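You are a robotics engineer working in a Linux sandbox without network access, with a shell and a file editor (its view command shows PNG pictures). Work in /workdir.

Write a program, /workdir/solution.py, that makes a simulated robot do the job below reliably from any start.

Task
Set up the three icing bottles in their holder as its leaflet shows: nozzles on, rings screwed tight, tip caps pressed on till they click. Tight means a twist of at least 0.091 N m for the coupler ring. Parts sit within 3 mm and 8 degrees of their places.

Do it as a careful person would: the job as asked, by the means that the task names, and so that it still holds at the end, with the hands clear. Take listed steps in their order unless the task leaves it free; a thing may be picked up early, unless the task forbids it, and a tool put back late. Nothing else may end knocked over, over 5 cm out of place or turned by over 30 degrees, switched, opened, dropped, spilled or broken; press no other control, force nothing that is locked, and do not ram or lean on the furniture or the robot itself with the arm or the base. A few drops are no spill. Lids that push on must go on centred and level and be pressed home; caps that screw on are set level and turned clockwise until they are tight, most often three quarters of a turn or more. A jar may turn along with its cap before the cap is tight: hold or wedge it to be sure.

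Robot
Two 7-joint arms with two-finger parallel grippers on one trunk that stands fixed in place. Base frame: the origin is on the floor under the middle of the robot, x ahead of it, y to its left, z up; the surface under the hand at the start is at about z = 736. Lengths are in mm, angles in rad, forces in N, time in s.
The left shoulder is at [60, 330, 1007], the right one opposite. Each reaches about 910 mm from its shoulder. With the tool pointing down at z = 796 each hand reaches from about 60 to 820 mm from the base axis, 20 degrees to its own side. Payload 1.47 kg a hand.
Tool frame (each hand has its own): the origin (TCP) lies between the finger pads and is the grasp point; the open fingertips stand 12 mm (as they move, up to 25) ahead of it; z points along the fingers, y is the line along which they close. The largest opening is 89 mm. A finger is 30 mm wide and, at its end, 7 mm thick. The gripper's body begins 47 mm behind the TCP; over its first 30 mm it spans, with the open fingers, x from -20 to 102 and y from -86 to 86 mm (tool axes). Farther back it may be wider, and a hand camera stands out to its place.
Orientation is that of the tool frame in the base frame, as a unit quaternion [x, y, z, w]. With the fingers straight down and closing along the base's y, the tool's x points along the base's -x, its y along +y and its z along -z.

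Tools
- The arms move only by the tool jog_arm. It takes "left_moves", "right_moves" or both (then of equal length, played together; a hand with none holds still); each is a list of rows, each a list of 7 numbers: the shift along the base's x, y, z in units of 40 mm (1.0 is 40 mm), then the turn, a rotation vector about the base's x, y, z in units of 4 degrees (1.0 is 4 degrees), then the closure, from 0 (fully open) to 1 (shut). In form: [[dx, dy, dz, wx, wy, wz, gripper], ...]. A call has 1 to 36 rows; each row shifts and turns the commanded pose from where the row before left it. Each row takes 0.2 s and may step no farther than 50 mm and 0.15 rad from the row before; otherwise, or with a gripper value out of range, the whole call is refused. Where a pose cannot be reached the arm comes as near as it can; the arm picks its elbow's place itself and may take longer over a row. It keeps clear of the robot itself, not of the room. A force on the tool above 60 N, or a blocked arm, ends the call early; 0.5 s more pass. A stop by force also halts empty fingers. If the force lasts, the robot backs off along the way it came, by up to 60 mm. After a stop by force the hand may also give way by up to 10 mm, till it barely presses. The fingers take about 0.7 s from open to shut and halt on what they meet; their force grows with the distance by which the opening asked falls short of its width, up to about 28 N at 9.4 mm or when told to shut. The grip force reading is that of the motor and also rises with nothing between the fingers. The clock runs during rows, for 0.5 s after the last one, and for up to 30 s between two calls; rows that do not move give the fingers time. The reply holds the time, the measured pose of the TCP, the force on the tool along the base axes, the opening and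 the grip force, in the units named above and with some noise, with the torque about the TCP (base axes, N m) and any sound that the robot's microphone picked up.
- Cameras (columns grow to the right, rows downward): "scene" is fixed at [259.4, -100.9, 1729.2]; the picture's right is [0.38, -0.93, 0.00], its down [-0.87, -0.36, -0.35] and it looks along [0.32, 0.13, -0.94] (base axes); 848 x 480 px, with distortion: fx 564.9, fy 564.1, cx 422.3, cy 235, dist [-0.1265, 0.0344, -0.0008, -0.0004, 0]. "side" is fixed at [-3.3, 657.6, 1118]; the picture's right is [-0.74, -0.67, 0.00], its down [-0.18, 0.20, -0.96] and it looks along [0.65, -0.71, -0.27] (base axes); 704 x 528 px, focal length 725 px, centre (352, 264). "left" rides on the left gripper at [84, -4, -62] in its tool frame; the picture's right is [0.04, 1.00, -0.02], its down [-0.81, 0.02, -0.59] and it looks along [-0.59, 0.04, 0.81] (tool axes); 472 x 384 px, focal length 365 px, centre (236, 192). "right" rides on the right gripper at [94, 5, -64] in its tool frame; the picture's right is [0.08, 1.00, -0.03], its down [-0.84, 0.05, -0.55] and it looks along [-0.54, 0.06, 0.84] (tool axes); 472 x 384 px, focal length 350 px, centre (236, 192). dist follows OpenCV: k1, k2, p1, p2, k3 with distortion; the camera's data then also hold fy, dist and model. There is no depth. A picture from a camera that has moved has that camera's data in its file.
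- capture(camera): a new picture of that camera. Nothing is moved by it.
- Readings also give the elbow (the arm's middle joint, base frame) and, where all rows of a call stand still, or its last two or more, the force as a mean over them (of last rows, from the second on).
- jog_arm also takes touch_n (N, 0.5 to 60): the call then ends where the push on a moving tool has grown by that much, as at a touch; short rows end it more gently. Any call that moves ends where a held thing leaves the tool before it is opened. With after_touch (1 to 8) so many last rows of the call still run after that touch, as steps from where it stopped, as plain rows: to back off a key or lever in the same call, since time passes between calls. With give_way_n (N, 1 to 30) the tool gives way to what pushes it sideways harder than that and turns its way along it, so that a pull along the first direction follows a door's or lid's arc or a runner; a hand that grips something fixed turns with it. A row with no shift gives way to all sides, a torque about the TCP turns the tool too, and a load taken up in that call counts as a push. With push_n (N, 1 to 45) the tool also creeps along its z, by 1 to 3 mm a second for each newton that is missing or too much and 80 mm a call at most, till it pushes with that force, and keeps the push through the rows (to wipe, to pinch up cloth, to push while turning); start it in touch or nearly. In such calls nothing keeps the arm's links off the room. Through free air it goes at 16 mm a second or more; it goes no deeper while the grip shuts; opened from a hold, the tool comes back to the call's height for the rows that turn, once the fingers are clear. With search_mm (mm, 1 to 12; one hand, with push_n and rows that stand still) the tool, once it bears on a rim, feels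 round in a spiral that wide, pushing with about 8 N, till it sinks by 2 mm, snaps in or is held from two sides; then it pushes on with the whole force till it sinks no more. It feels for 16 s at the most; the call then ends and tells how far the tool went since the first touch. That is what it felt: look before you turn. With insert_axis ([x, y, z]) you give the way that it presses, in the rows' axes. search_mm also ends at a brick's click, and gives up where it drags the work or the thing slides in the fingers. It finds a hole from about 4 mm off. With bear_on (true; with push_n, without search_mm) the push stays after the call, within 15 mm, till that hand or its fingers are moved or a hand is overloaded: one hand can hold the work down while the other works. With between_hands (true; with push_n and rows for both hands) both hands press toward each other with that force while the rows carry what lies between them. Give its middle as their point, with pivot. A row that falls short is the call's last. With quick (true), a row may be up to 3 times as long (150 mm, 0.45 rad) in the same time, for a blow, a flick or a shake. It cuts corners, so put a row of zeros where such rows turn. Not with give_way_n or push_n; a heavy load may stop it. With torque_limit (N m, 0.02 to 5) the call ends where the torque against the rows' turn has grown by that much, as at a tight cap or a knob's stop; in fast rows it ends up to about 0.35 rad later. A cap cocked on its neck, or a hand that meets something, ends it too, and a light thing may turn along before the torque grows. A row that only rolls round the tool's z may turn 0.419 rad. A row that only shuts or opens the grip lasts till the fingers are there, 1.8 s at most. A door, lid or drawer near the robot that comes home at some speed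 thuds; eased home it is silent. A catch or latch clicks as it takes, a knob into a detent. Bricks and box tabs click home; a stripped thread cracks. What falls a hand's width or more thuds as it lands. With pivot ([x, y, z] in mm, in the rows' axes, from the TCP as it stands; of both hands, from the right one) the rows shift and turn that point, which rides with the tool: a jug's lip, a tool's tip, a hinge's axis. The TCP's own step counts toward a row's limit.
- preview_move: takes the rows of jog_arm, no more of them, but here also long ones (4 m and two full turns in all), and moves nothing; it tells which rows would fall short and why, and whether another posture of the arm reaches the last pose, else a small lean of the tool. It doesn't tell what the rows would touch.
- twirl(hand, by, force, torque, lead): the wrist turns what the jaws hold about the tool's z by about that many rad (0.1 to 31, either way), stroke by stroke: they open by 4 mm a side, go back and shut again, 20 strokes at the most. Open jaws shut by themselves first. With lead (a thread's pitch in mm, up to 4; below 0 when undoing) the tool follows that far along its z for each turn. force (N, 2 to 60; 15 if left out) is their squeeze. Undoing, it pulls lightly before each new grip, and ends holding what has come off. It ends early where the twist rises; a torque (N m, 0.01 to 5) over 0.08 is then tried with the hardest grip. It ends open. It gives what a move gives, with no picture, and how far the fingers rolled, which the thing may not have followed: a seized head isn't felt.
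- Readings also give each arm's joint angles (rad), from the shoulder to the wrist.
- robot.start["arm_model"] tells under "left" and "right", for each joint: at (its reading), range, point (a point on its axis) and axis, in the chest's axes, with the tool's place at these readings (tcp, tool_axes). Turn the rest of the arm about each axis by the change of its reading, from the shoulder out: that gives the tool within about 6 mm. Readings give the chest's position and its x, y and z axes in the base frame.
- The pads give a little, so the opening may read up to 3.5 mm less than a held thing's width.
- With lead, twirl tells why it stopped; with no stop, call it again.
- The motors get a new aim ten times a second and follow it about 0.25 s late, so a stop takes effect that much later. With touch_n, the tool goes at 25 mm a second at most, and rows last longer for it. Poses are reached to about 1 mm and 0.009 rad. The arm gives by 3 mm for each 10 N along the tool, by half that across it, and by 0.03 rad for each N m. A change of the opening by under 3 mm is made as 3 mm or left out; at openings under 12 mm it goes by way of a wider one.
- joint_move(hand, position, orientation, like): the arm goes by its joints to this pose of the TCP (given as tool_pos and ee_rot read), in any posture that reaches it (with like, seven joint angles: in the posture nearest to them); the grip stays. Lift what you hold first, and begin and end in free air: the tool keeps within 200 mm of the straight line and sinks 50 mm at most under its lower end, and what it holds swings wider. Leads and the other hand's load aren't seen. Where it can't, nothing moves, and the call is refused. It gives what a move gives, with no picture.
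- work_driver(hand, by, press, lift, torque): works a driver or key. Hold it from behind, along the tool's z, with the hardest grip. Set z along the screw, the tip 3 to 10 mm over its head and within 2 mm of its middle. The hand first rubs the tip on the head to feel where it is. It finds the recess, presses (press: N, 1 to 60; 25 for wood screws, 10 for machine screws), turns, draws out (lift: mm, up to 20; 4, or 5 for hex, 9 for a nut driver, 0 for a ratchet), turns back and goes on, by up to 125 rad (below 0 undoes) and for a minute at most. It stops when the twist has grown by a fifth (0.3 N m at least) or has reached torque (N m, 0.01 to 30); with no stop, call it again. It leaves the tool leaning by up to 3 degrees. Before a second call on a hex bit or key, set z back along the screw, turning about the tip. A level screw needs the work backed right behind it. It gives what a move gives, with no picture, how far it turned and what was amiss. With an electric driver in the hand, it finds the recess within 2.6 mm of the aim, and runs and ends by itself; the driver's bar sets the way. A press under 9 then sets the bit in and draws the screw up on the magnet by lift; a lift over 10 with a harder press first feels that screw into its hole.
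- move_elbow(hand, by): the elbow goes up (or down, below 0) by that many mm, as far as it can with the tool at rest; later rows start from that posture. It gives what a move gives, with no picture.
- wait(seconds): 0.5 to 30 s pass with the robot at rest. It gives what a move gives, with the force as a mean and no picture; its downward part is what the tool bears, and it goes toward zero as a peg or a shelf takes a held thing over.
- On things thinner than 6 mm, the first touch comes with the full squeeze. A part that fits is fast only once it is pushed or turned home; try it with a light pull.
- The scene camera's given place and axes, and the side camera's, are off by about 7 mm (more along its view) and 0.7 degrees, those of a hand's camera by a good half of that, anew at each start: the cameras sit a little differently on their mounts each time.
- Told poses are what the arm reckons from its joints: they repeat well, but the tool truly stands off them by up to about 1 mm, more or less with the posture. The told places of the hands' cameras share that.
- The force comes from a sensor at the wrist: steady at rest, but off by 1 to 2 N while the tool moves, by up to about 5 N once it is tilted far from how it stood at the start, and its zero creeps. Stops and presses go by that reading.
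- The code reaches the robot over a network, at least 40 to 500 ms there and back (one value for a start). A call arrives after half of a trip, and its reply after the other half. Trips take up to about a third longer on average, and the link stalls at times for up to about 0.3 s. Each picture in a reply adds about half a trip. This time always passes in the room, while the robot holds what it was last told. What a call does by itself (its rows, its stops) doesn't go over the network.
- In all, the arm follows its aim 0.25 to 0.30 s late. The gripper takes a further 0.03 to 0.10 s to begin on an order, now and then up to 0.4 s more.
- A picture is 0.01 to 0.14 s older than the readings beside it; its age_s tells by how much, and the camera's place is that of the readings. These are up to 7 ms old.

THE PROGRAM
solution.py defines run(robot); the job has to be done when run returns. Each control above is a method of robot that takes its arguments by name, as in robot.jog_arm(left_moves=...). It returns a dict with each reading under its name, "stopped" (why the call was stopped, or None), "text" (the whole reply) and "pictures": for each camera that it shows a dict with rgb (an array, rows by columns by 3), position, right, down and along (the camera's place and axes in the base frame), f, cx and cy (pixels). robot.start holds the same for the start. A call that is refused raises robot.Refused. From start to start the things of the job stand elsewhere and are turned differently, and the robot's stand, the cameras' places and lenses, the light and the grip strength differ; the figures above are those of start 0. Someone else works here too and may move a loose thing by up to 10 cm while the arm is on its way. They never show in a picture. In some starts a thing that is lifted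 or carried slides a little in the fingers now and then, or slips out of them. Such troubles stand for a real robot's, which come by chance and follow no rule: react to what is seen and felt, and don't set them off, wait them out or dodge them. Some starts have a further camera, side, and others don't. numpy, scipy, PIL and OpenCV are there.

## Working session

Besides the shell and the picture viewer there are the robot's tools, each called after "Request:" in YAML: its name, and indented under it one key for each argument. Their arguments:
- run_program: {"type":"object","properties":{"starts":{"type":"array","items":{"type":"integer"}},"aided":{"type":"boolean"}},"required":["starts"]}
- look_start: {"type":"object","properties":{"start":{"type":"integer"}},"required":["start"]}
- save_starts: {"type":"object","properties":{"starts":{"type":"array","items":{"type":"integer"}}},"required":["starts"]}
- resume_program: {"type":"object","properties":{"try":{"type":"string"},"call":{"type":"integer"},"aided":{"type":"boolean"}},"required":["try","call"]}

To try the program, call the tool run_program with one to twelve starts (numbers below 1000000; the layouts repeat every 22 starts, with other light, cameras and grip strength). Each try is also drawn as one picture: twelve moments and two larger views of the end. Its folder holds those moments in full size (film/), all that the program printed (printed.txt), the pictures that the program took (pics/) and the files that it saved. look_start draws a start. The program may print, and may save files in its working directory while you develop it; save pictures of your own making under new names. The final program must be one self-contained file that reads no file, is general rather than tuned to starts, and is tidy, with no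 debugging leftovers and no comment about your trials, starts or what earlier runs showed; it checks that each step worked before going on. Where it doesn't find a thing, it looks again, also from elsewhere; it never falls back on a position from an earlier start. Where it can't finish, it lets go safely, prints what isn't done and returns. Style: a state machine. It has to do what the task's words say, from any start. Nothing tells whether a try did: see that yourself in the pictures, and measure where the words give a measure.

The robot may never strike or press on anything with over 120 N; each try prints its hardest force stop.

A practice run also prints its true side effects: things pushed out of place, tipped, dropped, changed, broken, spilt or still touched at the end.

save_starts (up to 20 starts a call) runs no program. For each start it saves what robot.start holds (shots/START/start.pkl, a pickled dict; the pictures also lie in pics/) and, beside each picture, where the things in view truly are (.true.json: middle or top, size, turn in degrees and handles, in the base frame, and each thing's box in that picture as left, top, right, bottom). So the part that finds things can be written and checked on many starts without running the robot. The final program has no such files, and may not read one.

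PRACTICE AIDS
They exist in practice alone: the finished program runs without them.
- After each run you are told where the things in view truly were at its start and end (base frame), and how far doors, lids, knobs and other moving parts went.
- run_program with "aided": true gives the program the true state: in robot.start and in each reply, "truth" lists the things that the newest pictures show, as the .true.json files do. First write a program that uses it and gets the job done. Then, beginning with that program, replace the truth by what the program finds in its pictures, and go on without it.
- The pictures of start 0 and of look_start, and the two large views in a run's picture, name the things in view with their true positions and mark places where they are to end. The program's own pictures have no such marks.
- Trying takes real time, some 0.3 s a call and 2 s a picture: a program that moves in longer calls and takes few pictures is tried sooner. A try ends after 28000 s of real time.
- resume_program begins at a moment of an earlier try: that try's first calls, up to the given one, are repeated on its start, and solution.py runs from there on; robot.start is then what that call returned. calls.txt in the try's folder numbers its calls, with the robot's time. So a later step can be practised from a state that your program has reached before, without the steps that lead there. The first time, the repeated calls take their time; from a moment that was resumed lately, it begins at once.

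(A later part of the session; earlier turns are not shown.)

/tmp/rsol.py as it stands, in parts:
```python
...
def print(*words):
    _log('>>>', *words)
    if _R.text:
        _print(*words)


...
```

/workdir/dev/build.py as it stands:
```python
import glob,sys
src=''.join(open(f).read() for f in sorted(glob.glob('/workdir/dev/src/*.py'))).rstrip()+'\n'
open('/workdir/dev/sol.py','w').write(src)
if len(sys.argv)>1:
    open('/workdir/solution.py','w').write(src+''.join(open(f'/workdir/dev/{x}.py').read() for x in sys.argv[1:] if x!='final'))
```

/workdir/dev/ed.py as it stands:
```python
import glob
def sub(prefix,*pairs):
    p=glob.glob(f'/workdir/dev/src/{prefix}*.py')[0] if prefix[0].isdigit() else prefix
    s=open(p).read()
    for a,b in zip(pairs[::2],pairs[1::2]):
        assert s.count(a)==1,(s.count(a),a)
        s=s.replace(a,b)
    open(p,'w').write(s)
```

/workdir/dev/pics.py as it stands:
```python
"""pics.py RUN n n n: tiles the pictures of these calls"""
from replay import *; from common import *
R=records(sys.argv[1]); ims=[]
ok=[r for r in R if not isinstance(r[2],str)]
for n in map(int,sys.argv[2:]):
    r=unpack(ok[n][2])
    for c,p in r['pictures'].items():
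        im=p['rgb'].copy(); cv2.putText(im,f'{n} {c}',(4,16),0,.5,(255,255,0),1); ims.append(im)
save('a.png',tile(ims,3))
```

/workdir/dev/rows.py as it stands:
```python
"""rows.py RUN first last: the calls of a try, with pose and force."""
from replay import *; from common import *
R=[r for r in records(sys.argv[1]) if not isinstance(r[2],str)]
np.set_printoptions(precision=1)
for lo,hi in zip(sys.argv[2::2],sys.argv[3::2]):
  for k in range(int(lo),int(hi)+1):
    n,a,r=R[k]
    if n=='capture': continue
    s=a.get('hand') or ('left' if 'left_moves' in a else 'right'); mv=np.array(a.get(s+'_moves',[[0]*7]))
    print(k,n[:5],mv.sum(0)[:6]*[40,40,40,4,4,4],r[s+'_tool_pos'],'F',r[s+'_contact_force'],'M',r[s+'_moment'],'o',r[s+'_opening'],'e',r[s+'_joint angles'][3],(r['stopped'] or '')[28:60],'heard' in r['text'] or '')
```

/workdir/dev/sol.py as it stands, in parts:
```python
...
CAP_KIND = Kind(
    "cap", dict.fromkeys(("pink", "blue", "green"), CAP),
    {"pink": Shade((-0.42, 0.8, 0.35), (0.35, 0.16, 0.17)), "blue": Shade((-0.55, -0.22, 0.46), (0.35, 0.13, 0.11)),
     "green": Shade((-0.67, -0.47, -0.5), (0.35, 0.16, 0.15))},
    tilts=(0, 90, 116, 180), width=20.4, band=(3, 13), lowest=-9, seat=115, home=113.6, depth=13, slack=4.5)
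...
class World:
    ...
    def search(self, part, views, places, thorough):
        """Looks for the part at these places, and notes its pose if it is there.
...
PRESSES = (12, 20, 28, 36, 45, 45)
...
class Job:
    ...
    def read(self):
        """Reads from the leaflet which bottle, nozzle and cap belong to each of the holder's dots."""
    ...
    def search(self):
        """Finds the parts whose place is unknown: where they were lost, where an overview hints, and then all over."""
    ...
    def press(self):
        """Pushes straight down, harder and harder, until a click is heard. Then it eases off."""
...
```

View /workdir/runs/027_start53/film.png

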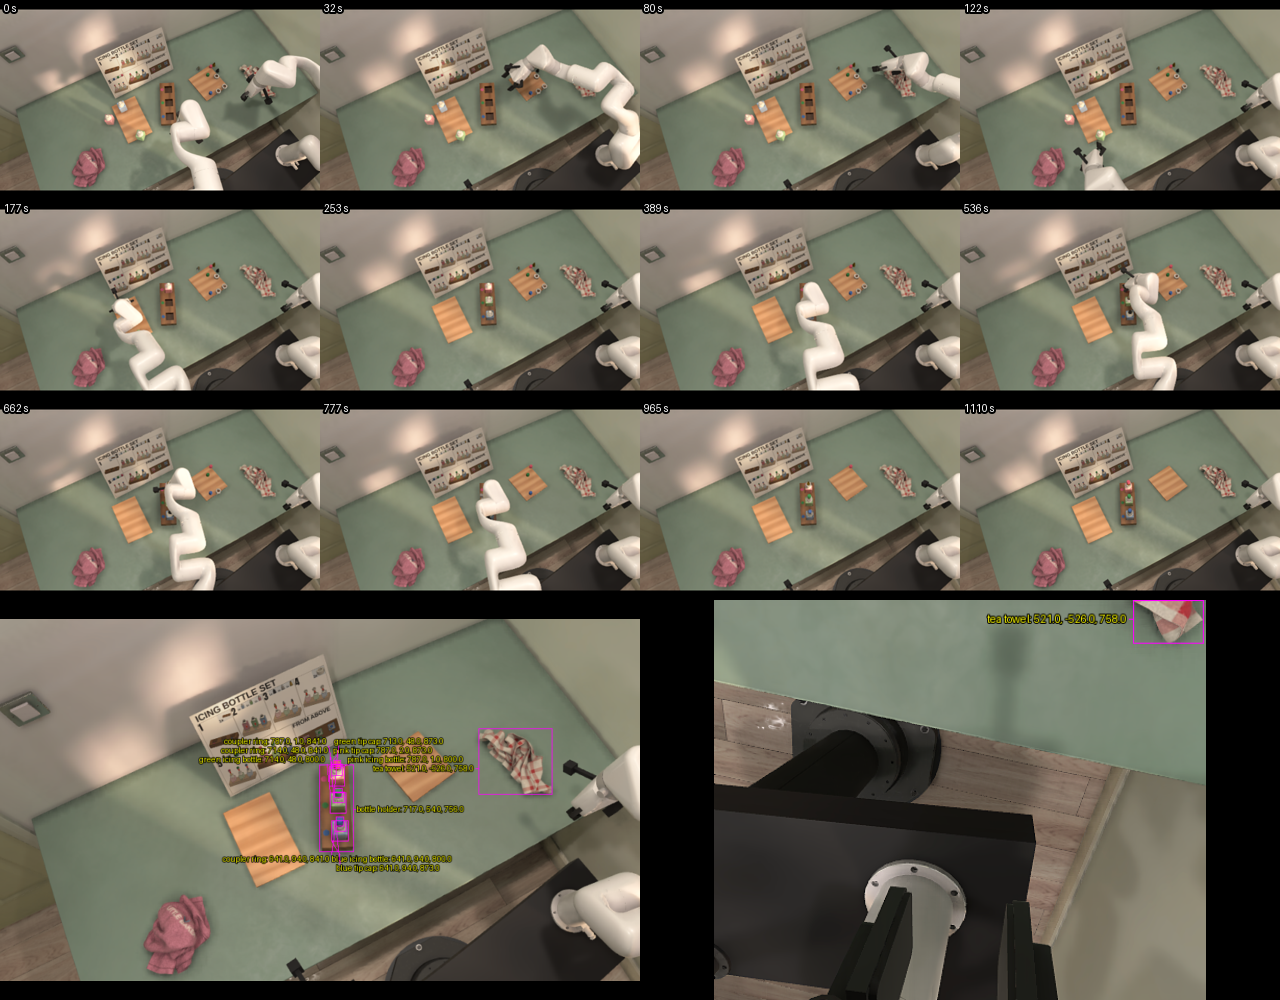

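```bash
cd /workdir/dev && sed -n 186,263p ../runs/027_start53/log.txt | cut -c1-220; python3 rows.py 027_start53 418 436 | cut -c1-260
```

```text
[892 #408] TAKE blue cap right lean 12 cost 14 socket 2 
[898 #411]   track blue cap 0.98 by [-0.5  0.5 -0.   0.   0.   0. ] 
[903 #413]   track blue cap 0.93 by [ 0.3 -0.1 -0.1  0.   0.  -0. ] 
[910 #417] PUT_ON
[916 #421]   load 0.78 by [0.1 0.2 0.8 0.  0.3 0. ]  open 20.9
[916 #421]   track base 0.79 by [-2.1  0.2  0.1  0.   0.  -1. ] 
[919 #423]   load 0.91 by [-0.1 -0.2  0.  -0.1  0.4 -0. ]  open 20.9
[919 #423]   track base 0.80 by [-0.3  0.3  0.   0.   0.  -0.9] 
[923 #424]   touch 4 left [ -0.6  -0.5 -11.9] F [0.4 0.8 0.5]
[926 #425]   press 12 [-0. -0. -0.] [642.9  95.7 893.7] F [-0.7, -1.3, 11.9]
[929 #426]   press 20 [-1.7 -1.5  0. ] [642.8  95.7 893.2] F [-1.0, -0.3, 19.7]
[931 #427]   press 28 [-1.9 -1.9  0. ] [642.9  95.7 888.4] F [-0.9, -0.4, 27.8]
[935 #428]   ! jog_arm stopped in row 9 (right hand): the arm was blocked; the commanded pose is now the measured one
[935 #428]   press 36 [-2.3 -2.1  0. ] [643.1  95.6 888.9] F [0.5, 0.3, 1.5]
[937 #429]   ! jog_arm stopped in row 9 (right hand): the force on the tool passed its limit at 79 N (the readings are from after the stop); the commanded pose is now the me
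[937 #429]   press 45 [-8.6 -7.6  0. ] [640.4  93.3 877. ] F [-0.9, -0.2, 3.5]
[942 #432] CHECK
[942 #433]   track blue cap 0.79 by [-2.7  2.8 -0.1 -1.6 -0.  -0.1] 
[959 #443]   stereo [637.9  94.9 872.2]
[959 #443]   track base 0.54 by [ 0.7 -0.3  0.   0.   0.   0.6] 
[959 #443]   track blue cap 0.56 by [-2.9  2.7 -2.4 -0.6 -2.  -0. ] 
[959 #443] >>> check: the blue cap does not sit in its place
[959 #443] RECOVER
[961 #444] TAKE pink cap right lean 24 cost 27 socket 0 
[971 #449]   track pink cap 0.89 by [-0.2 -0.  -0.  -0.  -0.  -0. ] 
[976 #451]   track pink cap 0.90 by [-0.1  0.3  0.   0.  -0.   0. ] 
[982 #455] PUT_ON
[987 #459]   load 0.80 by [ 0.3 -0.3  0.  -0.1  0.4 -0. ]  open 21.2
[987 #459]   track base 0.87 by [-0.2  1.   0.   0.   0.  -0.8] 
[990 #461]   load 0.90 by [-0.3  0.1  0.   0.   0.3 -0. ]  open 21.2
[990 #461]   track base 0.80 by [-0.  -0.3  0.   0.   0.  -0.3] 
[994 #462]   touch 4 left [ -0.7  -0.6 -12.8] F [0.8 0.1 0.7]
[997 #463]   press 12 [-0. -0. -0.] [787.6   3.4 894.6] F [-1.6, -0.3, 11.5]
[1000 #464]   press 20 [-0.7 -0.3  0. ] [788.6   4.1 894.2] F [-3.1, -1.3, 19.8]
[1003 #465]   press 28 [-2.2 -1.4  0. ] [788.9   4.  887.9] F [-1.8, -1.2, 26.9]
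[1006 #466]   ! jog_arm heard: snap stopped in row 9 (right hand): the arm was blocked; the commanded pose is now the measured one
[1006 #466]   press 36 [-3.  -1.5  0. ] [787.5   3.3 877.9] F [-0.8, 0.6, 1.0]
[1010 #469] CHECK
[1010 #470]   track pink cap 0.81 by [ 1.5  0.4 -0.  -0.  -0.1 -0. ] 
[1010 #470] TAKE blue cap left lean 0 cost 3 socket 2 
[1025 #477]   track blue cap 0.82 by [-0.6  0.2  0.  -0.  -0.  -0. ] 
[1029 #479]   track blue cap 0.77 by [ 0.4 -0.1 -0.  -0.  -0.  -0. ] 
[1036 #483] PUT_ON
[1037 #485]   load 0.92 by [-0.2  0.3 -0.  -0.1  0.  -0. ]  open 20.3
[1037 #485]   track base 0.87 by [-0.1 -0.1  0.   0.   0.   0.6] 
[1040 #487]   load 0.98 by [-0.1  0.1 -0.   0.   0.2 -0. ]  open 20.3
[1040 #487]   track base 0.88 by [-0.   0.4  0.   0.   0.   0.4] 
[1044 #488]   touch 4 left [  0.3  -0.  -13. ] F [-1.9  0.6  0.5]
[1047 #489]   press 12 [-0. -0. -0.] [640.   93.9 891. ] F [-3.8, 1.5, 11.3]
[1050 #490]   press 20 [-2.5  2.2  0. ] [639.2  95.5 888.7] F [-5.0, 1.3, 19.2]
[1052 #491]   press 28 [-2.   0.4  0. ] [638.6  95.1 875.3] F [-3.9, 1.8, 21.0]
[1055 #492]   press 2 [ 4.5 -2.6  0. ] [639.4  94.4 876. ] F [-0.9, 1.0, 2.6]
[1060 #495] CHECK
[1060 #496]   track blue cap 0.97 by [ 1.8 -1.3 -0.2 -0.1 -0.2  0. ] 
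[1060 #496] CLICK
[1063 #499]   track base 0.84 by [ 0.8 -0.7 -0.1  0.   0.  -0.2] 
[1068 #500]   touch 4 left [  0.    0.  -11.5] F [-0.9  0.5  0.5]
[1071 #501]   press 12 [-0. -0. -0.] [640.6  93.9 907.4] F [-4.1, 1.9, 12.9]
[1074 #502]   press 20 [-2.3  0.5  0. ] [640.   93.9 906.6] F [-3.4, 1.9, 19.6]
[1077 #503]   press 28 [-2.1  0.6  0. ] [639.8  93.9 906.2] F [-5.0, 2.9, 27.4]
[1080 #504]   press 36 [-2.   0.7  0. ] [639.5  93.9 905.4] F [-5.7, 2.9, 36.6]
[1082 #505]   ! jog_arm heard: snap
[1082 #505]   press 45 [-2.   0.8  0. ] [639.3  93.8 905.5] F [-8.6, 4.3, 45.1]
[1085 #506]   press 2 [ 8.4 -2.7  0. ] [639.5  94.5 906.3] F [-0.9, 0.8, 2.9]
[1087 #507] CHECK
[1087 #508]   track blue cap 0.96 by [ 2.  -0.6 -0.2  0.  -0.1  0. ] 
[1087 #508] INSPECT
[1096 #513] CHECK
[1096 #514]   track pink cap 0.97 by [ 1.7 -1.2  0.  -0.1  0.2  0. ] 
[1096 #514] INSPECT
[1099 #516] CHECK
[1099 #517]   track green cap 0.97 by [ 1.2 -1.3 -0.   0.1 -0.   0. ] 
[1099 #517] INSPECT
[1102 #519] CHECK
[1102 #520]   track blue cap 0.91 by [ 1.6 -1.   0.  -0.3  0.4  0. ] 
[1102 #520] INSPECT
[1102 #520] FINISH
[1110 #523] >>> Done: the three bottles stand in the holder with their nozzles, tight rings and clicked caps.
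418 jog_a [ 0.   0.  75.3  0.   0.   0. ] [626.0, -205.8, 895.4] F [0.1, 0.9, -0.8] M [-0.16, -0.02, 0.0] o 20.9 e 1.934  
419 joint [0 0 0 0 0 0] [633.7, 95.3, 960.7] F [0.4, 0.4, -0.7] M [-0.09, 0.02, 0.01] o 20.9 e 0.876  
420 jog_a [ 0.5 -0.2  0.2  0.2  0.1 -0.1] [634.6, 95.4, 961.5] F [0.5, 0.2, -0.1] M [-0.06, 0.05, 0.02] o 20.9 e 0.881  
422 jog_a [  6.9  -1.  -44.9  -0.3   0.3  -1.1] [641.1, 93.5, 916.6] F [-0.1, 0.4, -0.8] M [-0.09, -0.04, 0.01] o 20.9 e 0.949  
424 jog_a [  0.2   0.8 -34.4   0.1   0.5  -0.8] [641.9, 94.8, 894.1] F [0.4, 0.8, 0.5] M [-0.11, 0.06, 0.01] o 20.9 e 0.948 ): the force on the tool changed 
425 jog_a [0. 0. 0. 0. 0. 0.] [642.9, 95.7, 893.7] F [-0.7, -1.3, 11.9] M [-0.17, 0.19, 0.02] o 20.9 e 0.96  
426 jog_a [-1.6 -1.4  0.   0.   0.   0. ] [642.8, 95.7, 893.2] F [-1.0, -0.3, 19.7] M [-0.04, 0.15, 0.03] o 20.9 e 0.993  
427 jog_a [-1.8 -1.8  0.   0.   0.   0. ] [642.9, 95.7, 888.4] F [-0.9, -0.4, 27.8] M [-0.12, 0.24, 0.01] o 20.3 e 1.026  
428 jog_a [-2.2 -2.   0.   0.   0.   0. ] [643.1, 95.6, 888.9] F [0.5, 0.3, 1.5] M [-0.11, 0.17, 0.01] o 20.3 e 1.061 ): the arm was blocked; the comm 
429 jog_a [-8.2 -7.3  0.   0.   0.   0. ] [640.4, 93.3, 877.0] F [-0.9, -0.2, 3.5] M [-0.15, 0.15, 0.0] o 20.3 e 1.178 ): the force on the tool passed  
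430 jog_a [0. 0. 0. 0. 0. 0.] [640.6, 93.1, 874.3] F [0.6, 0.2, -0.6] M [-0.06, 0.04, 0.01] o 31.1 e 1.173  
431 jog_a [-0.2  0.2 25.2  0.1 -0.   0.1] [640.7, 93.5, 901.0] F [0.0, 0.6, -0.4] M [-0.11, -0.03, 0.01] o 31.1 e 1.138  
432 jog_a [-11.9  -0.9  44.1   0.1  -0.    0.1] [628.1, 92.9, 944.2] F [0.8, 0.1, -0.2] M [-0.04, 0.09, 0.02] o 31.1 e 1.143  
434 joint [0 0 0 0 0 0] [533.8, -258.8, 1065.2] F [0.5, 0.7, -0.3] M [-0.13, 0.07, 0.0] o 31.1 e 1.883  
435 joint [0 0 0 0 0 0] [279.3, -400.2, 1006.9] F [0.7, 0.0, -0.4] M [-0.03, 0.1, 0.01] o 31.1 e 2.625  
436 jog_a [ 0.7  0.2  0.2 -0.2  0.   0.2] [281.1, -399.7, 1007.1] F [0.8, 0.3, -0.1] M [-0.06, 0.12, 0.02] o 31.1 e 2.627  
```

```bash
cd /workdir/dev && cat src/55_hand.py
```

```text
WIDEST = 89.0
STILL = np.zeros(6)


class Setback(Exception):
    """A step did not work."""


class NoView(Setback):
    """A place can't be looked at."""


TROUBLES = (Setback, LookupError, ValueError)  # a picture that shows nothing of use can also fail a calculation


class Hand:
    """One arm with its gripper and camera."""

    def __init__(self, robot, side):
        self.robot, self.side, self.reading = robot, side, robot.start
        chest = shift(*robot.start["chest position"])
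        chest[:3, :3] = Rotation.from_matrix(np.array(robot.start["chest axes"]).T).as_matrix()
        self.chain = Chain(robot.start["arm_model"][side], chest)
        self.rest = shift(*self.chain.shoulder) @ shift(220, np.copysign(70, self.chain.shoulder[1])) @ pointing(0)
        self.camera = Camera()
        self.closure, self.heard = 0.0, ""
        self.aim, self.mishaps = self.rest, []  # the pose last travelled to, and those after which something went wrong
        self.knocks = []                        # the poses in which it met something in what seemed free air
        picture = robot.start["pictures"].get(side) or robot.capture(camera=side)["pictures"][side]
        self.lens = inv(self.tool) @ View(self.camera, picture).told
        self.partner = self.body().at(self.rest).surface * [1, -1, 1]  # points on the other hand, at its rest

    @property
    def tool(self):
        pose = shift(*self.reading[self.side + "_tool_pos"])
        pose[:3, :3] = Rotation.from_quat(self.reading[self.side + "_ee_rot"]).as_matrix()
        return pose

    @property
    def joints(self):
        return np.array(self.reading[self.side + "_joint angles"])

    @property
    def opening(self):
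        return self.reading[self.side + "_opening"]

    @property
    def push(self):
        """How hard the tool pushes down."""
        return self.reading[self.side + "_contact_force"][2]

    @property
    def twist(self):
        """How hard the tool twists clockwise."""
        return self.reading[self.side + "_moment"][2]

    def call(self, control, **arguments):
        """Runs one of the robot's controls. Gives the reason if it was stopped."""
        try:
            self.reading = control(**arguments)
        except self.robot.Refused as refusal:
            raise Setback(f"a move was refused ({refusal})") from refusal
        self.heard += "".join(line for line in self.reading["text"].splitlines() if line.startswith("heard"))
        return self.reading["stopped"]

    def jog(self, steps, **stops):
        """Shifts and turns the tool by these steps, in mm and degrees. Gives the reason if it was stopped."""
        rows = [[*map(float, np.divide(step, [40, 40, 40, 4, 4, 4])), self.closure] for step in steps]
        for first in range(0, len(rows), 36):
            stop = self.call(self.robot.jog_arm, **{self.side + "_moves": rows[first:first + 36]}, **stops)
            if stop:
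                return stop
        return None

    def steps(self, goals, length):
        """The steps that lead straight from goal to goal."""
        steps = []
        for start, goal in zip([self.tool] + goals, goals):
            change = difference(start, goal)
            count = int(max(norm(change[:3]) / length, norm(change[3:]) / 7)) + 1
            steps += [change / count] * count
        return steps

    def move(self, goal):
        """Goes straight through free air."""
        self.arrive(goal, self.jog(self.steps([goal], 30) + [STILL]))

    def arrive(self, goal, stop):
        """Makes sure that a move through free air has ended at its goal."""
        if stop and "left the tool" not in stop:
            self.knocks.append(self.tool)
        if stop or not near(self.tool, goal, 12, 6):
            raise Setback(stop or f"the {self.side} hand fell short of its goal")

    def feel(self, goal, force, direction=-UP):
        """Lines up with the goal, and goes there in this direction until something is touched. Tells whether it was."""
        lined_up = shift(*direction * (direction @ (self.tool - goal)[:3, 3])) @ goal
        stop = self.jog(self.steps([lined_up, goal], 4) + [STILL], touch_n=force)
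        if not stop and not near(self.tool, goal, 5, 4):
            raise Setback(f"the {self.side} hand fell short of its goal")
        return bool(stop)

    def bear_down(self, force, aside):
        """Pushes down with this force while it aims this much farther aside. Gives the reason if it was stopped."""
        return self.jog([np.append(aside, [0, 0, 0]) * share for share in 0.3 * 0.7 ** np.arange(9)],
                        push_n=float(force), insert_axis=[0, 0, -1])

    def rise(self, by):
        return self.jog(self.steps([shift(z=by) @ self.tool], 20))

    def swing(self, joints, halvings=2):
        """Goes by the joints to this posture. If that is refused, it goes in halves, or leads the tool that way."""
        postures = np.linspace(self.joints, joints, int(abs(joints - self.joints).max() / 0.08) + 2)
        *way, goal = self.chain.forward(postures[1:])[0]
        try:
            stop = self.call(self.robot.joint_move, hand=self.side, position=goal[:3, 3].tolist(), like=joints.tolist(),
                             orientation=Rotation.from_matrix(goal[:3, :3]).as_quat().tolist())
        except Setback:
            if halvings:
                self.swing((self.joints + joints) / 2, halvings - 1)
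                return self.swing(joints, halvings - 1)
            stop = self.jog(self.steps(way + [goal], 40))
        return self.arrive(goal, stop)

    def swing_to(self, goal):
        self.swing(self.chain.solve(goal[None])[0][0])

    def grip(self, opening):
        closure = float(np.clip(1 - opening / WIDEST, 0, 1))
        if closure != self.closure:
            self.closure = closure
            self.jog([STILL])

    def look(self):
        return View(self.camera, self.robot.capture(camera=self.side)["pictures"][self.side], self.tool, self.opening)

    def boxes(self, opening):
        """The low and high corners of boxes around the half of the hand with y > 0. The first two are the finger."""
        y, z = opening / 2, fingertip(opening)
        camera = apply(self.lens, [0, 0, -26]) * [1, 0, 1]
        return np.array([[[-15, y, z - 38], [15, y + 7.2, z]], [[-9, y, z - 38], [9, y + 11.5, z - 12]],
                         [[-16, y - 2, z - 52], [16, y + 26, z - 38]], [[-16, y, -95], [16, y + 42, z - 52]],
                         [[-26, -55, -90], [26, 55, -48]], [[-38, -55, -160], [38, 55, -90]],
                         [[-60, -35, -125], [-30, 35, -83]], [camera - [18, 24, 18], camera + [18, 24, 18]],
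                         [[30, -14, -130], [90, 14, -88]], [[-50, -50, -300], [50, 50, -160]]])

    def body(self):
        """The hand as a rough shape, where it stands."""
        boxes = [cuboid(low * [1, 0, 1] - high * [0, 1, 0], high) for low, high in self.boxes(self.opening)]
        return Thing(Solid([np.vstack(boxes)], spacing=15), self.tool)
```

```bash
cd /workdir/runs && cat > /tmp/pr.py <<'E'
import glob,re,sys
from collections import Counter
C=Counter()
for f in sorted(glob.glob('/workdir/runs/02[1-9]_*/log.txt')+glob.glob('/workdir/runs/03*_*/log.txt')):
    L=open(f).read().splitlines(); seqs=[]; cur=None; note=''; st=''; lean=''
    for l in L:
        m=re.search(r'TAKE .* lean (-?\d+)',l)
        if m: lean=m.group(1)
        if re.search(r'\] (PUT_ON|CLICK)',l): st='c' if 'CLICK' in l else 'p'+lean; cur=None
        if '! jog_arm' in l: note=('S' if 'snap' in l else '')+('B' if 'blocked' in l else '')+('F' if 'passed its limit' in l else '')
        m=re.search(r'  press (\d+) ',l)
        if m:
            if cur is None: cur=[st+':']; seqs.append(cur)
            if int(m.group(1))>=20: cur.append(m.group(1)+note)
            note=''
        elif '!' not in l: note=''
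    print(f.split('/')[-2],' | '.join(s[0]+','.join(x for i,x in enumerate(s[1:]) if not x.isdigit() or i==len(s)-2) for s in seqs))
E
python3 /tmp/pr.py
```

```text
021_start22 p0:36 | c:36S | p0:36 | c:36S
021_start23 p0:28S | p0:28S | p0:20S
021_start28 p12:28S | p-45:28B,36B | c:28S
021_start29 p12:28S | p24:28S | p0:36S
021_start31 p24:20S | p35:
021_start34 p24:28 | c:36B,45SB | p12:28 | c:45SB | p0:28 | c:45S
021_start35 p12: | p24: | p55:
021_start38 p-35:36 | c:45S | p0:28 | c:36S | p0:36 | c:45S
022_start40 p0:28S | p0:36S | p0:36S
022_start41 p35:28SB | p0:20S | p12:20S
022_start42 p12: | p0: | p0:
022_start43 p12:28 | c:36S | p0:28 | c:45S | p0:28 | c:36S
022_start44 p0: | p0: | p0:
022_start45 p0: | p0: | p0:
022_start46 p-55:28S | p35:20S | p-55:20S
022_start47 p0: | p0: | p12:20S
022_start48 p0:28 | c:28S | p0:28 | c:45SB | p12:28S
022_start49 p12: | p0: | p0:
022_start50 p45:28B,36B | c:36B,45SB | p12:36SB | p0:36 | c:45SB
022_start51 p24:28 | c:36S | p12:28 | c:36S | p0:28 | c:36S
023_start1 p0:28S | p0:28S
023_start16 p0:28S | p0:28S | p0:28S
023_start27 p12:28S | p0:28S | p0:20S
023_start9 p24:36SB | p12:20S | p24:20S
024_start1 
024_start12 
024_start13 
024_start6 
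025_start1 p0:28S | p0:28S | p0:36S
025_start12 
025_start13 p12:45SB | p0:36S
025_start6 p45: | p12: | p0:
026_start12 p24:20S | p12:20S | p0:28S
026_start13 p12:36S | p24:36B,45SB
026_start14 p0:20S | p0:20 | c:20S | p12:
026_start7 p24: | p12: | p0:
027_start52 p0: | p0: | p0:20S
027_start53 p24:20S | p12:36B,45F | p24:36SB | p0:28 | c:45S
027_start54 p12:36S | p12:36SB | p0:28S
027_start55 p0: | p0: | p12:20S
027_start56 p24:28S | p12:28S | p0:28S
027_start57 p12:20S | p24: | p0:20S
027_start58 p12:36S | p0:36 | c:36S | p0:36 | c:36S
027_start59 p12:20S | p0:28S | p0:20S
027_start60 p0:28S | p0:28S | p0:28S
027_start61 p35: | p24: | p12:
027_start62 p0:45S | p0:45S | p0:36S
027_start63 p35: | p0: | p12:20S
```

```bash
cd /workdir/dev && python3 - <<'E'
import ed
ed.sub('70', '''PRESSES = (12, 20, 28, 36, 45, 45)
''', '''PRESSES = (12, 20, 28, 36, 45, 45)
HELD_PRESSES = PRESSES[:3]  # under a harder push the fingers would slide down the cap
''',
'''        if part.kind is CAP_KIND:
            self.press()''', '''        if part.kind is CAP_KIND:
            self.press(HELD_PRESSES)''',
'''@ tool, 4):
            self.press()''', '''@ tool, 4):
            self.press(PRESSES)''',
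'''    def press(self):''', '''    def press(self, forces):''',
'''        for force in PRESSES:''', '''        for force in forces:''')
E
python3 build.py; grep -n "press" debug.py; sed -n 60,100p ../runs/027_start53/log.txt | cut -c1-200; grep -n -B3 -A12 ">>> [st]" ../runs/027_start55/log.txt | cut -c1-170 | head -90
```

```text
5:np.set_printoptions(precision=1, suppress=True, linewidth=200)
129:    wrapped(Hand, 'bear_down', lambda r, h, f, a: f"press {f:.0f} {a} {h.tool[:3, 3]} F {h.reading[h.side + '_contact_force']}")
[271 #127] PUT_ON
[277 #131]   load 0.69 by [-0.1 -0.2  0.7 -0.  -0.3  0. ]  open 18.0
[277 #131]   track green bottle 0.97 by [-0.   0.3  0.   0.   0.  -0.4] 
[280 #133]   load 0.84 by [-0.6 -0.2 -0.1 -0.1 -0.4 -0. ]  open 18.0
[280 #133]   track green bottle 0.88 by [-0.4  0.1  0.   0.   0.   0. ] 
[284 #134]   touch 4 left [ -0.   -0.7 -11.9] F [0.2 0.2 0.4]
[288 #137] CHECK
[288 #138]   track silver nozzle 0.83 by [ 0.7  0.3 -0.   0.1 -0.2  0. ] 
[288 #138] TAKE black nozzle right lean 12 cost 16 socket 2 
[299 #141]   track black nozzle 0.60 by [-0.1  0.  -0.1  0.  -0.   0. ] 
[303 #143]   track black nozzle 0.56 by [ 0.1 -0.  -0.   0.   0.  -0. ] 
[310 #147] PUT_ON
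[317 #151]   load 0.00 by [0. 0. 0. 0. 0. 0.]  open 18.0
[317 #151] >>> put_on: the black nozzle no longer sits in the fingers as it did
[317 #151] RECOVER
[319 #152] PUT_ON
[322 #155]   load 0.00 by [0. 0. 0. 0. 0. 0.]  open 18.0
[322 #155] >>> put_on: the black nozzle no longer sits in the fingers as it did
[322 #155] RECOVER
[324 #156] PUT_ASIDE
[324 #157]   load 0.00 by [0. 0. 0. 0. 0. 0.]  open 18.0
[333 #160]   touch 4 left [ -0.2  -0.1 -50.8] F [ 0.5  0.5 -0.1]
[338 #163] SEARCH
[350 #171]   stereo [496.   12.  750.3]
[350 #171]   found black nozzle 0.86  
[350 #171] TAKE black nozzle left lean 0 cost 0 socket 2 
[369 #178]   track black nozzle 0.80 by [ 0.3 -0.1 -0.1 -0.  -0.  -0. ] 
[374 #180]   track black nozzle 0.72 by [-0.2  0.2 -0.   0.   0.  -0. ] 
[381 #184] PUT_ON
[386 #188]   load 0.80 by [-0.3  0.1 -0.   0.1 -0.3  0. ]  open 18.0
[386 #188]   track blue bottle 0.91 by [-0.3 -0.2  0.   0.   0.   0.4] 
[389 #190]   load 0.83 by [-0.1  0.2 -0.   0.1 -0.2  0. ]  open 18.0
[389 #190]   track blue bottle 0.94 by [0.1 0.1 0.  0.  0.  0.2] 
[392 #191]   touch 4 left [ -0.3   0.5 -12.5] F [-0.2  0.4  0.3]
[397 #194] CHECK
[397 #195]   track black nozzle 0.81 by [ 0.2 -0.5 -0.   0.3 -0.1  0. ] 
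[397 #195] TAKE gold nozzle right lean 24 cost 48 socket 0 
[412 #201]   track gold nozzle 0.86 by [-0.  -0.3 -0.   0.  -0.   0. ] 
[416 #203]   track gold nozzle 0.76 by [ 0.   0.3 -0.   0.  -0.  -0. ] 
[423 #207] PUT_ON
[429 #211]   load 0.62 by [ 0.5 -0.1  0.  -0.   0.4 -0. ]  open 17.6
52-[609 #246] STUDY
53-[633 #259]   found gold nozzle 0.64  doubtful
54-[633 #259] STUDY
55:[655 #271] >>> study: the silver nozzle is not where it seemed to be
56-[655 #271] RECOVER
57-[659 #272] SEARCH
58-[668 #278]   stereo [ 565.4 -422.7  749.2]
59-[684 #287]   stereo [ 558.7 -409.8  749.2]
60-[699 #295]   stereo [508.7 300.2 749.2]
61-[713 #303]   stereo [ 633.7 -254.8  749.2]
62-[724 #309]   stereo [788.7  50.2 749.2]
63-[736 #315]   stereo [ 483.7 -114.8  749.2]
64-[736 #315]   found silver nozzle 0.54  doubtful
65-[736 #315]   search cpu 12
66-[736 #315] STUDY
67-[754 #326]   found silver nozzle 0.65  
--
78-[828 #366]   found pink bottle 0.87  doubtful
79-[828 #366] TAKE pink bottle left lean 78 cost 79 socket 2 stopover
80-[842 #372]   track pink bottle 0.12 by [-5.3 -6.5  0.2  0.   0.  -0.2] 
81:[842 #372] >>> take: the pink bottle is not where it was
82-[842 #372] RECOVER
83-[844 #373] SEARCH
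84-[859 #382]   stereo [ 322.2 -232.5  749.2]
85-[859 #382]   found pink bottle 0.89  doubtful
86-[859 #382] STUDY
87-[871 #388]   found pink bottle 0.85  doubtful
88-[871 #388] TAKE pink bottle right lean -95 cost 4 socket 2 stopover
89-[879 #391]   track pink bottle 0.93 by [ 0.1  0.1  0.  -0.  -0.   0.2] 
90-[884 #393]   track pink bottle 0.96 by [ 0.2  0.1  0.  -0.  -0.  -0. ] 
91-[890 #397] PUT_ASIDE
92-[890 #398]   load 0.81 by [ 0.5  0.   0.4  0.1 -0.5  0.2]  open 38.4
93-[899 #402]   touch 4 left [ -0.5   0.3 -49.6] F [-0.5  0.1  0.1]
```

```bash
cd /workdir/dev && sed -n 1,53p ../runs/027_start55/log.txt | cut -c1-170; sed -n 68,80p ../runs/027_start55/log.txt | cut -c1-170; python3 pics.py 027_start53 146 151 155 157
```

```text
[0 #0] OVERVIEW
[7 #3] CALIBRATE
[30 #15]   track base 0.60 by [ 4.1 11.5 -5.5  0.   0.  -0.4] 
[50 #28]   holder  0.909
[50 #28] READ
[59 #31] SEARCH
[75 #40]   stereo [ 608.7 -237.3  749.2]
[75 #40]   found blue cap 0.92  
[75 #40]   found green cap 0.89  
[75 #40]   found pink cap 0.85  
[75 #40]   found white ring 0.84  
[75 #40]   found white ring 0.90  
[75 #40]   found white ring 0.85  
[75 #40]   found black nozzle 0.81  
[75 #40]   found gold nozzle 0.69  doubtful
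[100 #48]   stereo [483.7 310.2 749.2]
[100 #48]   found green bottle 0.89  
[116 #54]   stereo [633.7 475.2 749.2]
[116 #54]   found blue bottle 0.86  
[130 #60]   stereo [808.7 210.2 749.2]
[144 #66]   stereo [518.7 100.2 749.2]
[158 #72]   stereo [658.7  45.2 749.2]
[176 #80]   stereo [ 553.7 -407.3  749.2]
[190 #86]   stereo [ 338.7 -404.8  749.2]
[210 #95]   stereo [808.7 210.2 749.2]
[236 #101]   stereo [518.7 100.2 749.2]
[260 #107]   stereo [658.7  45.2 749.2]
[296 #115]   stereo [ 553.7 -407.3  749.2]
[296 #115]   found silver nozzle 0.38  doubtful
[330 #121]   stereo [ 338.7 -404.8  749.2]
[362 #127]   stereo [ 400.  -550.   749.2]
[379 #133]   stereo [ 400.  -330.   749.2]
[397 #139]   stereo [ 400.  -110.   749.2]
[409 #147]   stereo [400.  110.  749.2]
[418 #153]   stereo [400.  330.  749.2]
[426 #159]   stereo [400.  550.  749.2]
[444 #167]   stereo [ 600.  -550.   749.2]
[462 #173]   stereo [ 600.  -330.   749.2]
[476 #179]   stereo [ 600.  -110.   749.2]
[497 #189]   stereo [600.  110.  749.2]
[510 #195]   stereo [600.  330.  749.2]
[522 #201]   stereo [600.  550.  749.2]
[542 #209]   stereo [ 800.  -550.   749.2]
[552 #215]   stereo [ 800.  -330.   749.2]
[562 #221]   stereo [ 800.  -110.   749.2]
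[581 #231]   stereo [800.  110.  749.2]
[593 #237]   stereo [800.  330.  749.2]
[593 #237]   found pink bottle 0.90  doubtful
[593 #237]   search cpu 217
[593 #237] STUDY
[609 #246]   found pink bottle 0.53  doubtful
[609 #246] STUDY
[633 #259]   found gold nozzle 0.64  doubtful
[754 #326] TAKE pink bottle left lean 100 cost 17 socket 2 stopover
[768 #333]   track pink bottle 0.90 by [ 0.5 -0.5 -0.   0.  -0.   0.6] 
[773 #335]   track pink bottle 0.88 by [ 0.6  0.3 -0.1  0.   0.  -0. ] 
[779 #339] PUT_ASIDE
[779 #340]   load 0.80 by [-0.   0.2 -0.5  0.2 -0.6 -0.3]  open 38.7
[790 #344]   touch 4 left [ -0.2   0.2 -52.4] F [-0.2  0.2  0.7]
[794 #347] SEARCH
[812 #357]   stereo [ 320.  -232.   749.2]
[812 #357]   found pink bottle 0.89  doubtful
[812 #357] STUDY
[828 #366]   found pink bottle 0.87  doubtful
[828 #366] TAKE pink bottle left lean 78 cost 79 socket 2 stopover
[842 #372]   track pink bottle 0.12 by [-5.3 -6.5  0.2  0.   0.  -0.2] 
```

View /workdir/view/a.png

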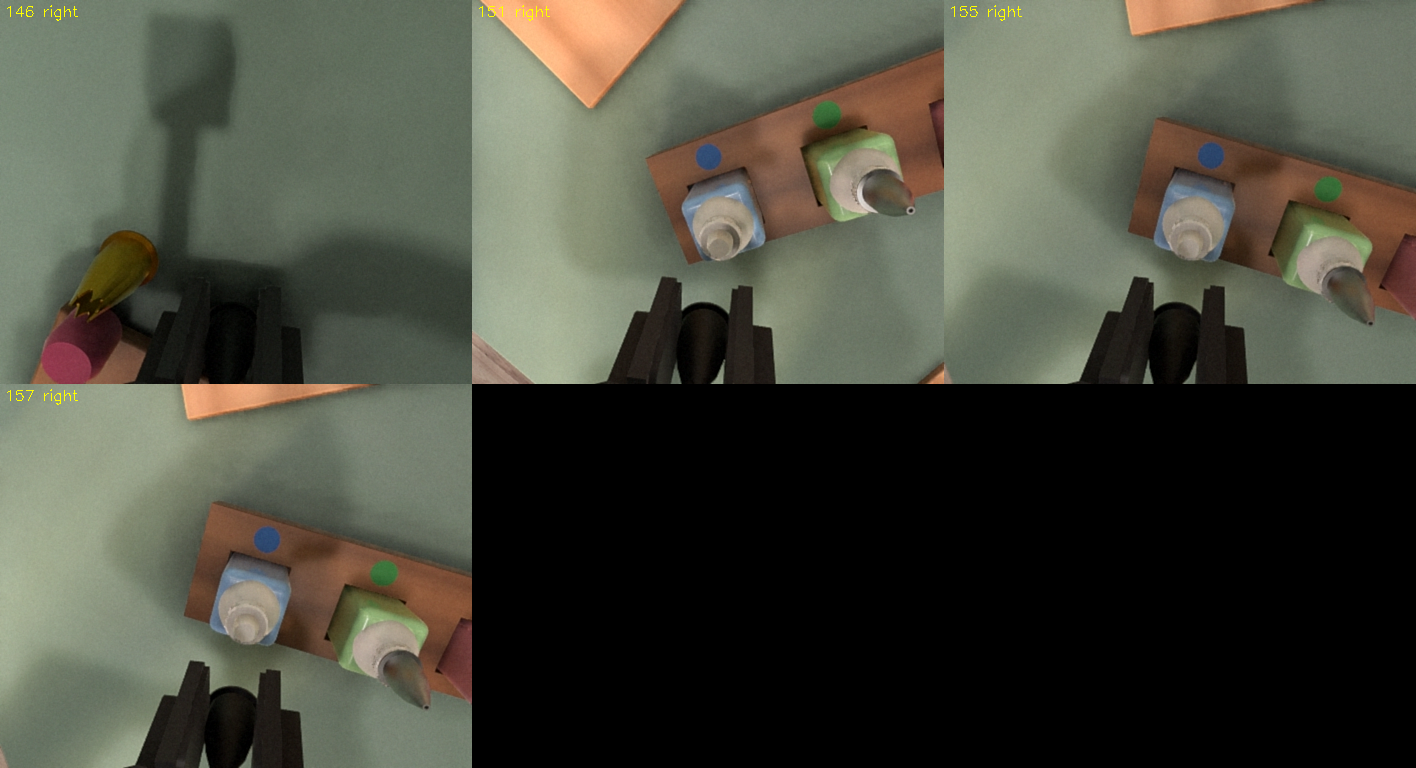

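```bash
cd /workdir/dev && cat src/40_finding.py
```

```text
# ---------------------------------------------------------------------------------------------
# Finding things
# ---------------------------------------------------------------------------------------------

USUAL_TABLE = 736.0


def peaks(points, scores, apart, count, least):
    """The numbers of the best points that lie apart from each other."""
    scores, chosen = scores.copy(), []
    while len(chosen) < count and scores.max(initial=least) > least:
        chosen.append(scores.argmax())
        scores[norm(points[:, :2] - points[chosen[-1], :2], axis=1) < apart] = least
    return chosen


class TableMap:
    """A picture of the whole table, redrawn on a grid that lies on it."""
    CELL = 4
    LOW, HIGH = (160, -860), (1080, 860)

    def __init__(self, view, height):
        self.view, self.height = view, height
        self.shape = tuple(np.subtract(self.HIGH, self.LOW) // self.CELL + 1)
        self.points = lattice(self.LOW + (height,), self.HIGH + (height,), self.CELL)
        seen = view.shows(self.points)
        within_reach = self.points[seen & (abs(self.points[:, 0] - 600) < 250)]
        view.camera.table = np.median(tint(view.colours(within_reach)), axis=0)
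        tints = cv2.GaussianBlur(view.tints(self.points).reshape(*self.shape, 3), (0, 0), 0.7).reshape(-1, 3)
        self.redness = tints[:, 1]
        self.bare = seen & (norm(tints[:, 1:] - [-0.02, 0], axis=1) < 0.11)
        hull = cv2.convexHull(cv2.findNonZero(self.grid(self.regions(self.opened(self.bare, 12))[0])))
        self.top = seen & (cv2.fillConvexPoly(np.zeros(self.shape, np.uint8), hull, 1).ravel() > 0)
        self.wood = self.top & (WOOD_SHADE.misfit(tints) < 9) & ~self.bare

    def grid(self, mask):
        return mask.reshape(self.shape).astype(np.uint8)

    def depth(self, mask):
        """How far inside the mask each point lies."""
        return cv2.distanceTransform(self.grid(mask), cv2.DIST_L2, 5).ravel().astype(float) * self.CELL

    def grown(self, mask, by):
        return self.depth(~mask) <= by

    def opened(self, mask, radius):
        return self.grown(self.depth(mask) > radius, radius)

    def regions(self, mask, area=0):
        """The connected regions of at least this area, the largest first."""
        _, labels, stats, _ = cv2.connectedComponentsWithStats(self.grid(mask))
        areas = stats[1:, cv2.CC_STAT_AREA] * self.CELL ** 2
        return [labels.ravel() == k + 1 for k in np.argsort(-areas) if areas[k] >= area]

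    def behind(self, things):
        return np.any([thing.hides(self.points, self.view.eye) for thing in things], axis=0)

    def cells(self, points):
        """The numbers of the grid points at which the picture shows these points."""
        eye = self.view.eye
        on_table = eye + (points - eye) * (self.height - eye[2]) / (points[..., 2:] - eye[2])
        index = np.round((on_table[..., :2] - self.LOW) / self.CELL).astype(int)
        return np.ravel_multi_index((index[..., 0], index[..., 1]), self.shape, mode="clip")

    def find_holder(self, before=None):
        """Looks for the holder anywhere, or near where it stood before."""
        covered = self.depth(~self.opened(self.bare, 12)) > 22
        centres = self.points[covered & self.grown(self.wood, 45 if before else 30)]
        yaws, sizes = range(0, 360, 4), (0.94, 1.01)
        if before:
            centres = centres[norm(centres - before.foot, axis=1) < 180]
            yaws, sizes = bearing(before.pose[:, 0]) + np.arange(-88, 89, 2), before.size[:1]
        tiles = np.floor(centres[:, :2] / 150) @ [100, 1]
        found = []
        for tile in np.unique(tiles):
            pixels = self.view.project(centres[tiles == tile])
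            places = self.view.onto(pixels, self.height + DOTS[0, 2]) - UP * DOTS[0, 2]
            for yaw, size in itertools.product(yaws, sizes):
                guess = Thing(HOLDER, shift(*places.mean(0)) @ turn(z=yaw), np.full(3, size))
                scores = scan(guess, [self.view], places - guess.foot)
                found.append((scores.max(), guess.at(shift(*places[scores.argmax()]) @ turn(z=yaw))))
        return best_fit(found, [self.view], freedom((9, 9, 0), (0, 0, 4), growth=[[0.04] * 3]), count=10)

    def find_leaflet(self):
        """Looks for a sheet whose lower edge and sides are less green than the bare table next to them."""
        def step(inside, outside):
            inside, outside = self.cells(inside), self.cells(outside)
            return np.clip((self.redness[inside] - self.redness[outside]) / 0.06, 0, 1) * (self.redness[outside] < 0.08)

        rim = self.points[self.top & (step(self.points + [8, 0, 0], self.points - [8, 0, 0]) == 1)]
        edges = [(lattice([-200, 0, 0], [200, 0, 0], 20), [0, -13, 0])]
        edges += [(lattice([210 * side, 10, 0], [210 * side, 40, 0], 10), [9 * side, 0, 0]) for side in (-1, 1)]
        found = []
        for yaw in range(-130, -49, 2):
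            sheet = turn(z=yaw) @ SHEET
            strips = [[rim[:, None] + apply(sheet, strip) for strip in (edge - out, edge + out)] for edge, out in edges]
            scores = np.prod([step(*pair).mean(1) + 0.2 for pair in strips], axis=0)
            found += [(scores[k], Thing(PAPER, shift(*rim[k]) @ turn(z=yaw))) for k in peaks(rim, scores, 50, 1, 0)]
        return best_fit(found, [self.view], freedom((9, 9, 0), (0, 0, 3)), count=3, reaches=(9, 6, 4, 2))

    def find_boards(self, known):
        boards = []
        for region in self.regions(self.opened(self.wood & ~self.grown(self.behind(known), 6), 6), 12000):
            guesses = []
            for yaw in range(0, 90, 2):
                low, high = np.percentile(apply(turn(z=-yaw), self.points[region]), (2, 98), axis=0)
                size = np.append((high - low)[:2] / 190, 1)
                guesses.append((-size.prod(), Thing(BOARD, turn(z=yaw) @ shift(*(low + high) / 2), size)))
            score, board = best_fit(guesses, [self.view], BOARD_WAYS, 4, (7, 5, 3, 2), known)
            if score > 0.35:
                boards.append(board)
        return boards


BOARD_WAYS = freedom((6, 6, 0), (0, 0, 3), growth=[[0.04, 0, 0], [0, 0.04, 0]])
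BLUR = freedom(growth=[[0.02, 0.02, 0], [0, 0, 0.01]])  # a thing may look a little larger or smaller than it is


def best_fit(guesses, views, ways, count, reaches=(4, 3, 2, 1.5), blockers=(), hidden=0.5):
    """Fits the best of the (score, thing) guesses. Gives the support of the best result, and that result."""
    likeliest = sorted(guesses, key=lambda pair: -pair[0])[:count]
    fitted = [fit(thing, views, ways, reaches, blockers) for _, thing in likeliest]
    results = [(support(thing, views, blockers, hidden), thing) for thing in fitted]
    return max(results, key=lambda pair: pair[0], default=(0, None))


def track(thing, views, ways, blockers=(), reach=10):
    """Finds a thing that stands about as expected, but may have been shifted sideways."""
    shifts, reaches = lattice([-reach, -reach, 0], [reach, reach, 0], 1), (7, 5, 3, 2, 1.5)
    scores = scan(thing, views, shifts)
    guesses = [(scores[k], thing.at(shift(*shifts[k]) @ thing.pose)) for k in peaks(shifts, scores, 2.5, 2, 0)]
    stayed = best_fit([(0, thing)], views, np.vstack([0.3 * ways, BLUR]), 1, reaches, blockers, hidden=0.15)
    shifted = best_fit(guesses, views, np.vstack([ways, BLUR]), 2, reaches, blockers, hidden=0.15)
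    found = shifted[1] if shifted[0] > 1.15 * stayed[0] else stayed[1]
    return support(found, views, blockers, hidden=0.02), thing.at(found.pose)


def fit_camera(guess, views):
    """Learns how a hand's camera sits, from the fingers and the holder in its pictures. Gives the holder."""
    camera, results = views[0].camera, []
    ways = freedom((20, 20, 20), (0, 0, 5), growth=[[0.05] * 3], mount=(5, 0.5))
    for along in (0, -8, 8, -16, 16):
        camera.mount = shift(z=along)
        holder = fit(guess, views, ways, (30, 20, 14, 9, 6, 4, 3, 2, 1.5, 1.5))
        sure = [view.measure(finger, 2, [])[-1]
                for view in views for finger in fingers(FINGER, view.tool, view.opening)]
        results.append((np.concatenate(sure + [[0]]).mean() + support(holder, views), holder, camera.mount))
    _, holder, camera.mount = max(results, key=lambda result: result[0])
    return holder


def find_load(load, before, view):
    """Finds a held part again by the edges that it showed before. Gives their match, and its pose in tool axes."""
    part, to_tool = load.at(before.tool @ load.pose), inv(before.tool)
    surface = np.vstack([part.surface[before.shows(part.surface, [part])], before.lines(part)[0]])
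    edges = np.argwhere(before.edges[:, BORDER:-BORDER, BORDER:-BORDER] > 235)
    rays = unit(before.rays(edges[:, :0:-1]))
    nearest = surface[cKDTree(unit(surface - before.eye)).query(rays)[1]]
    points = before.eye + rays * norm(nearest - before.eye, axis=1, keepdims=True)
    own = part.swollen(1).hides(points + 150 * rays, before.eye)
    own &= before.shows(points + 150 * rays, [finger.swollen(0.7) for finger in before.screens[:2]])
    if own.sum() < 15:
        return 0, load
    some = np.flatnonzero(own)[::own.sum() // 150 + 1]
    shifts, down = lattice([-15, 0, -15], [15, 0, 21], 0.75), -view.tool[2, :3]
    lengths = norm(shifts - 0.7 * np.outer(np.maximum(shifts @ down, 0), down), axis=1)  # sliding down counts least
    options = []
    for angle in range(-36, 37, 2):
        turned = moved(np.eye(4), np.array([0, 0, 0, 0, angle, 0]), np.array([0, 0, 18]))
        pixels = view.project(apply(view.tool, apply(turned @ to_tool, points[some]) + shifts[:, None]))
        columns, rows = np.clip(np.round(pixels).astype(int) + BORDER, 0, np.subtract(view.edges.shape[:0:-1], 1)).T
        odds = 0.012 * lengths + 0.004 * abs(angle)
        scores = view.edges[edges[some, :1], rows, columns].mean(0) / 255 - odds - 0.07 * (odds > 0)
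        options.append((scores.max(), shift(*shifts[scores.argmax()]) @ turned))
    score, slide = max(options, key=lambda option: option[0])
    ways = freedom((0.6, 0.4, 0), (0.7, 1.5, 0.7), view.tool[:3, :3])
    found = fit(load.at(view.tool @ slide @ load.pose), [view], np.vstack([ways, BLUR]), (6, 4, 3, 2))
    return score, load.at(inv(view.tool) @ found.pose)
```

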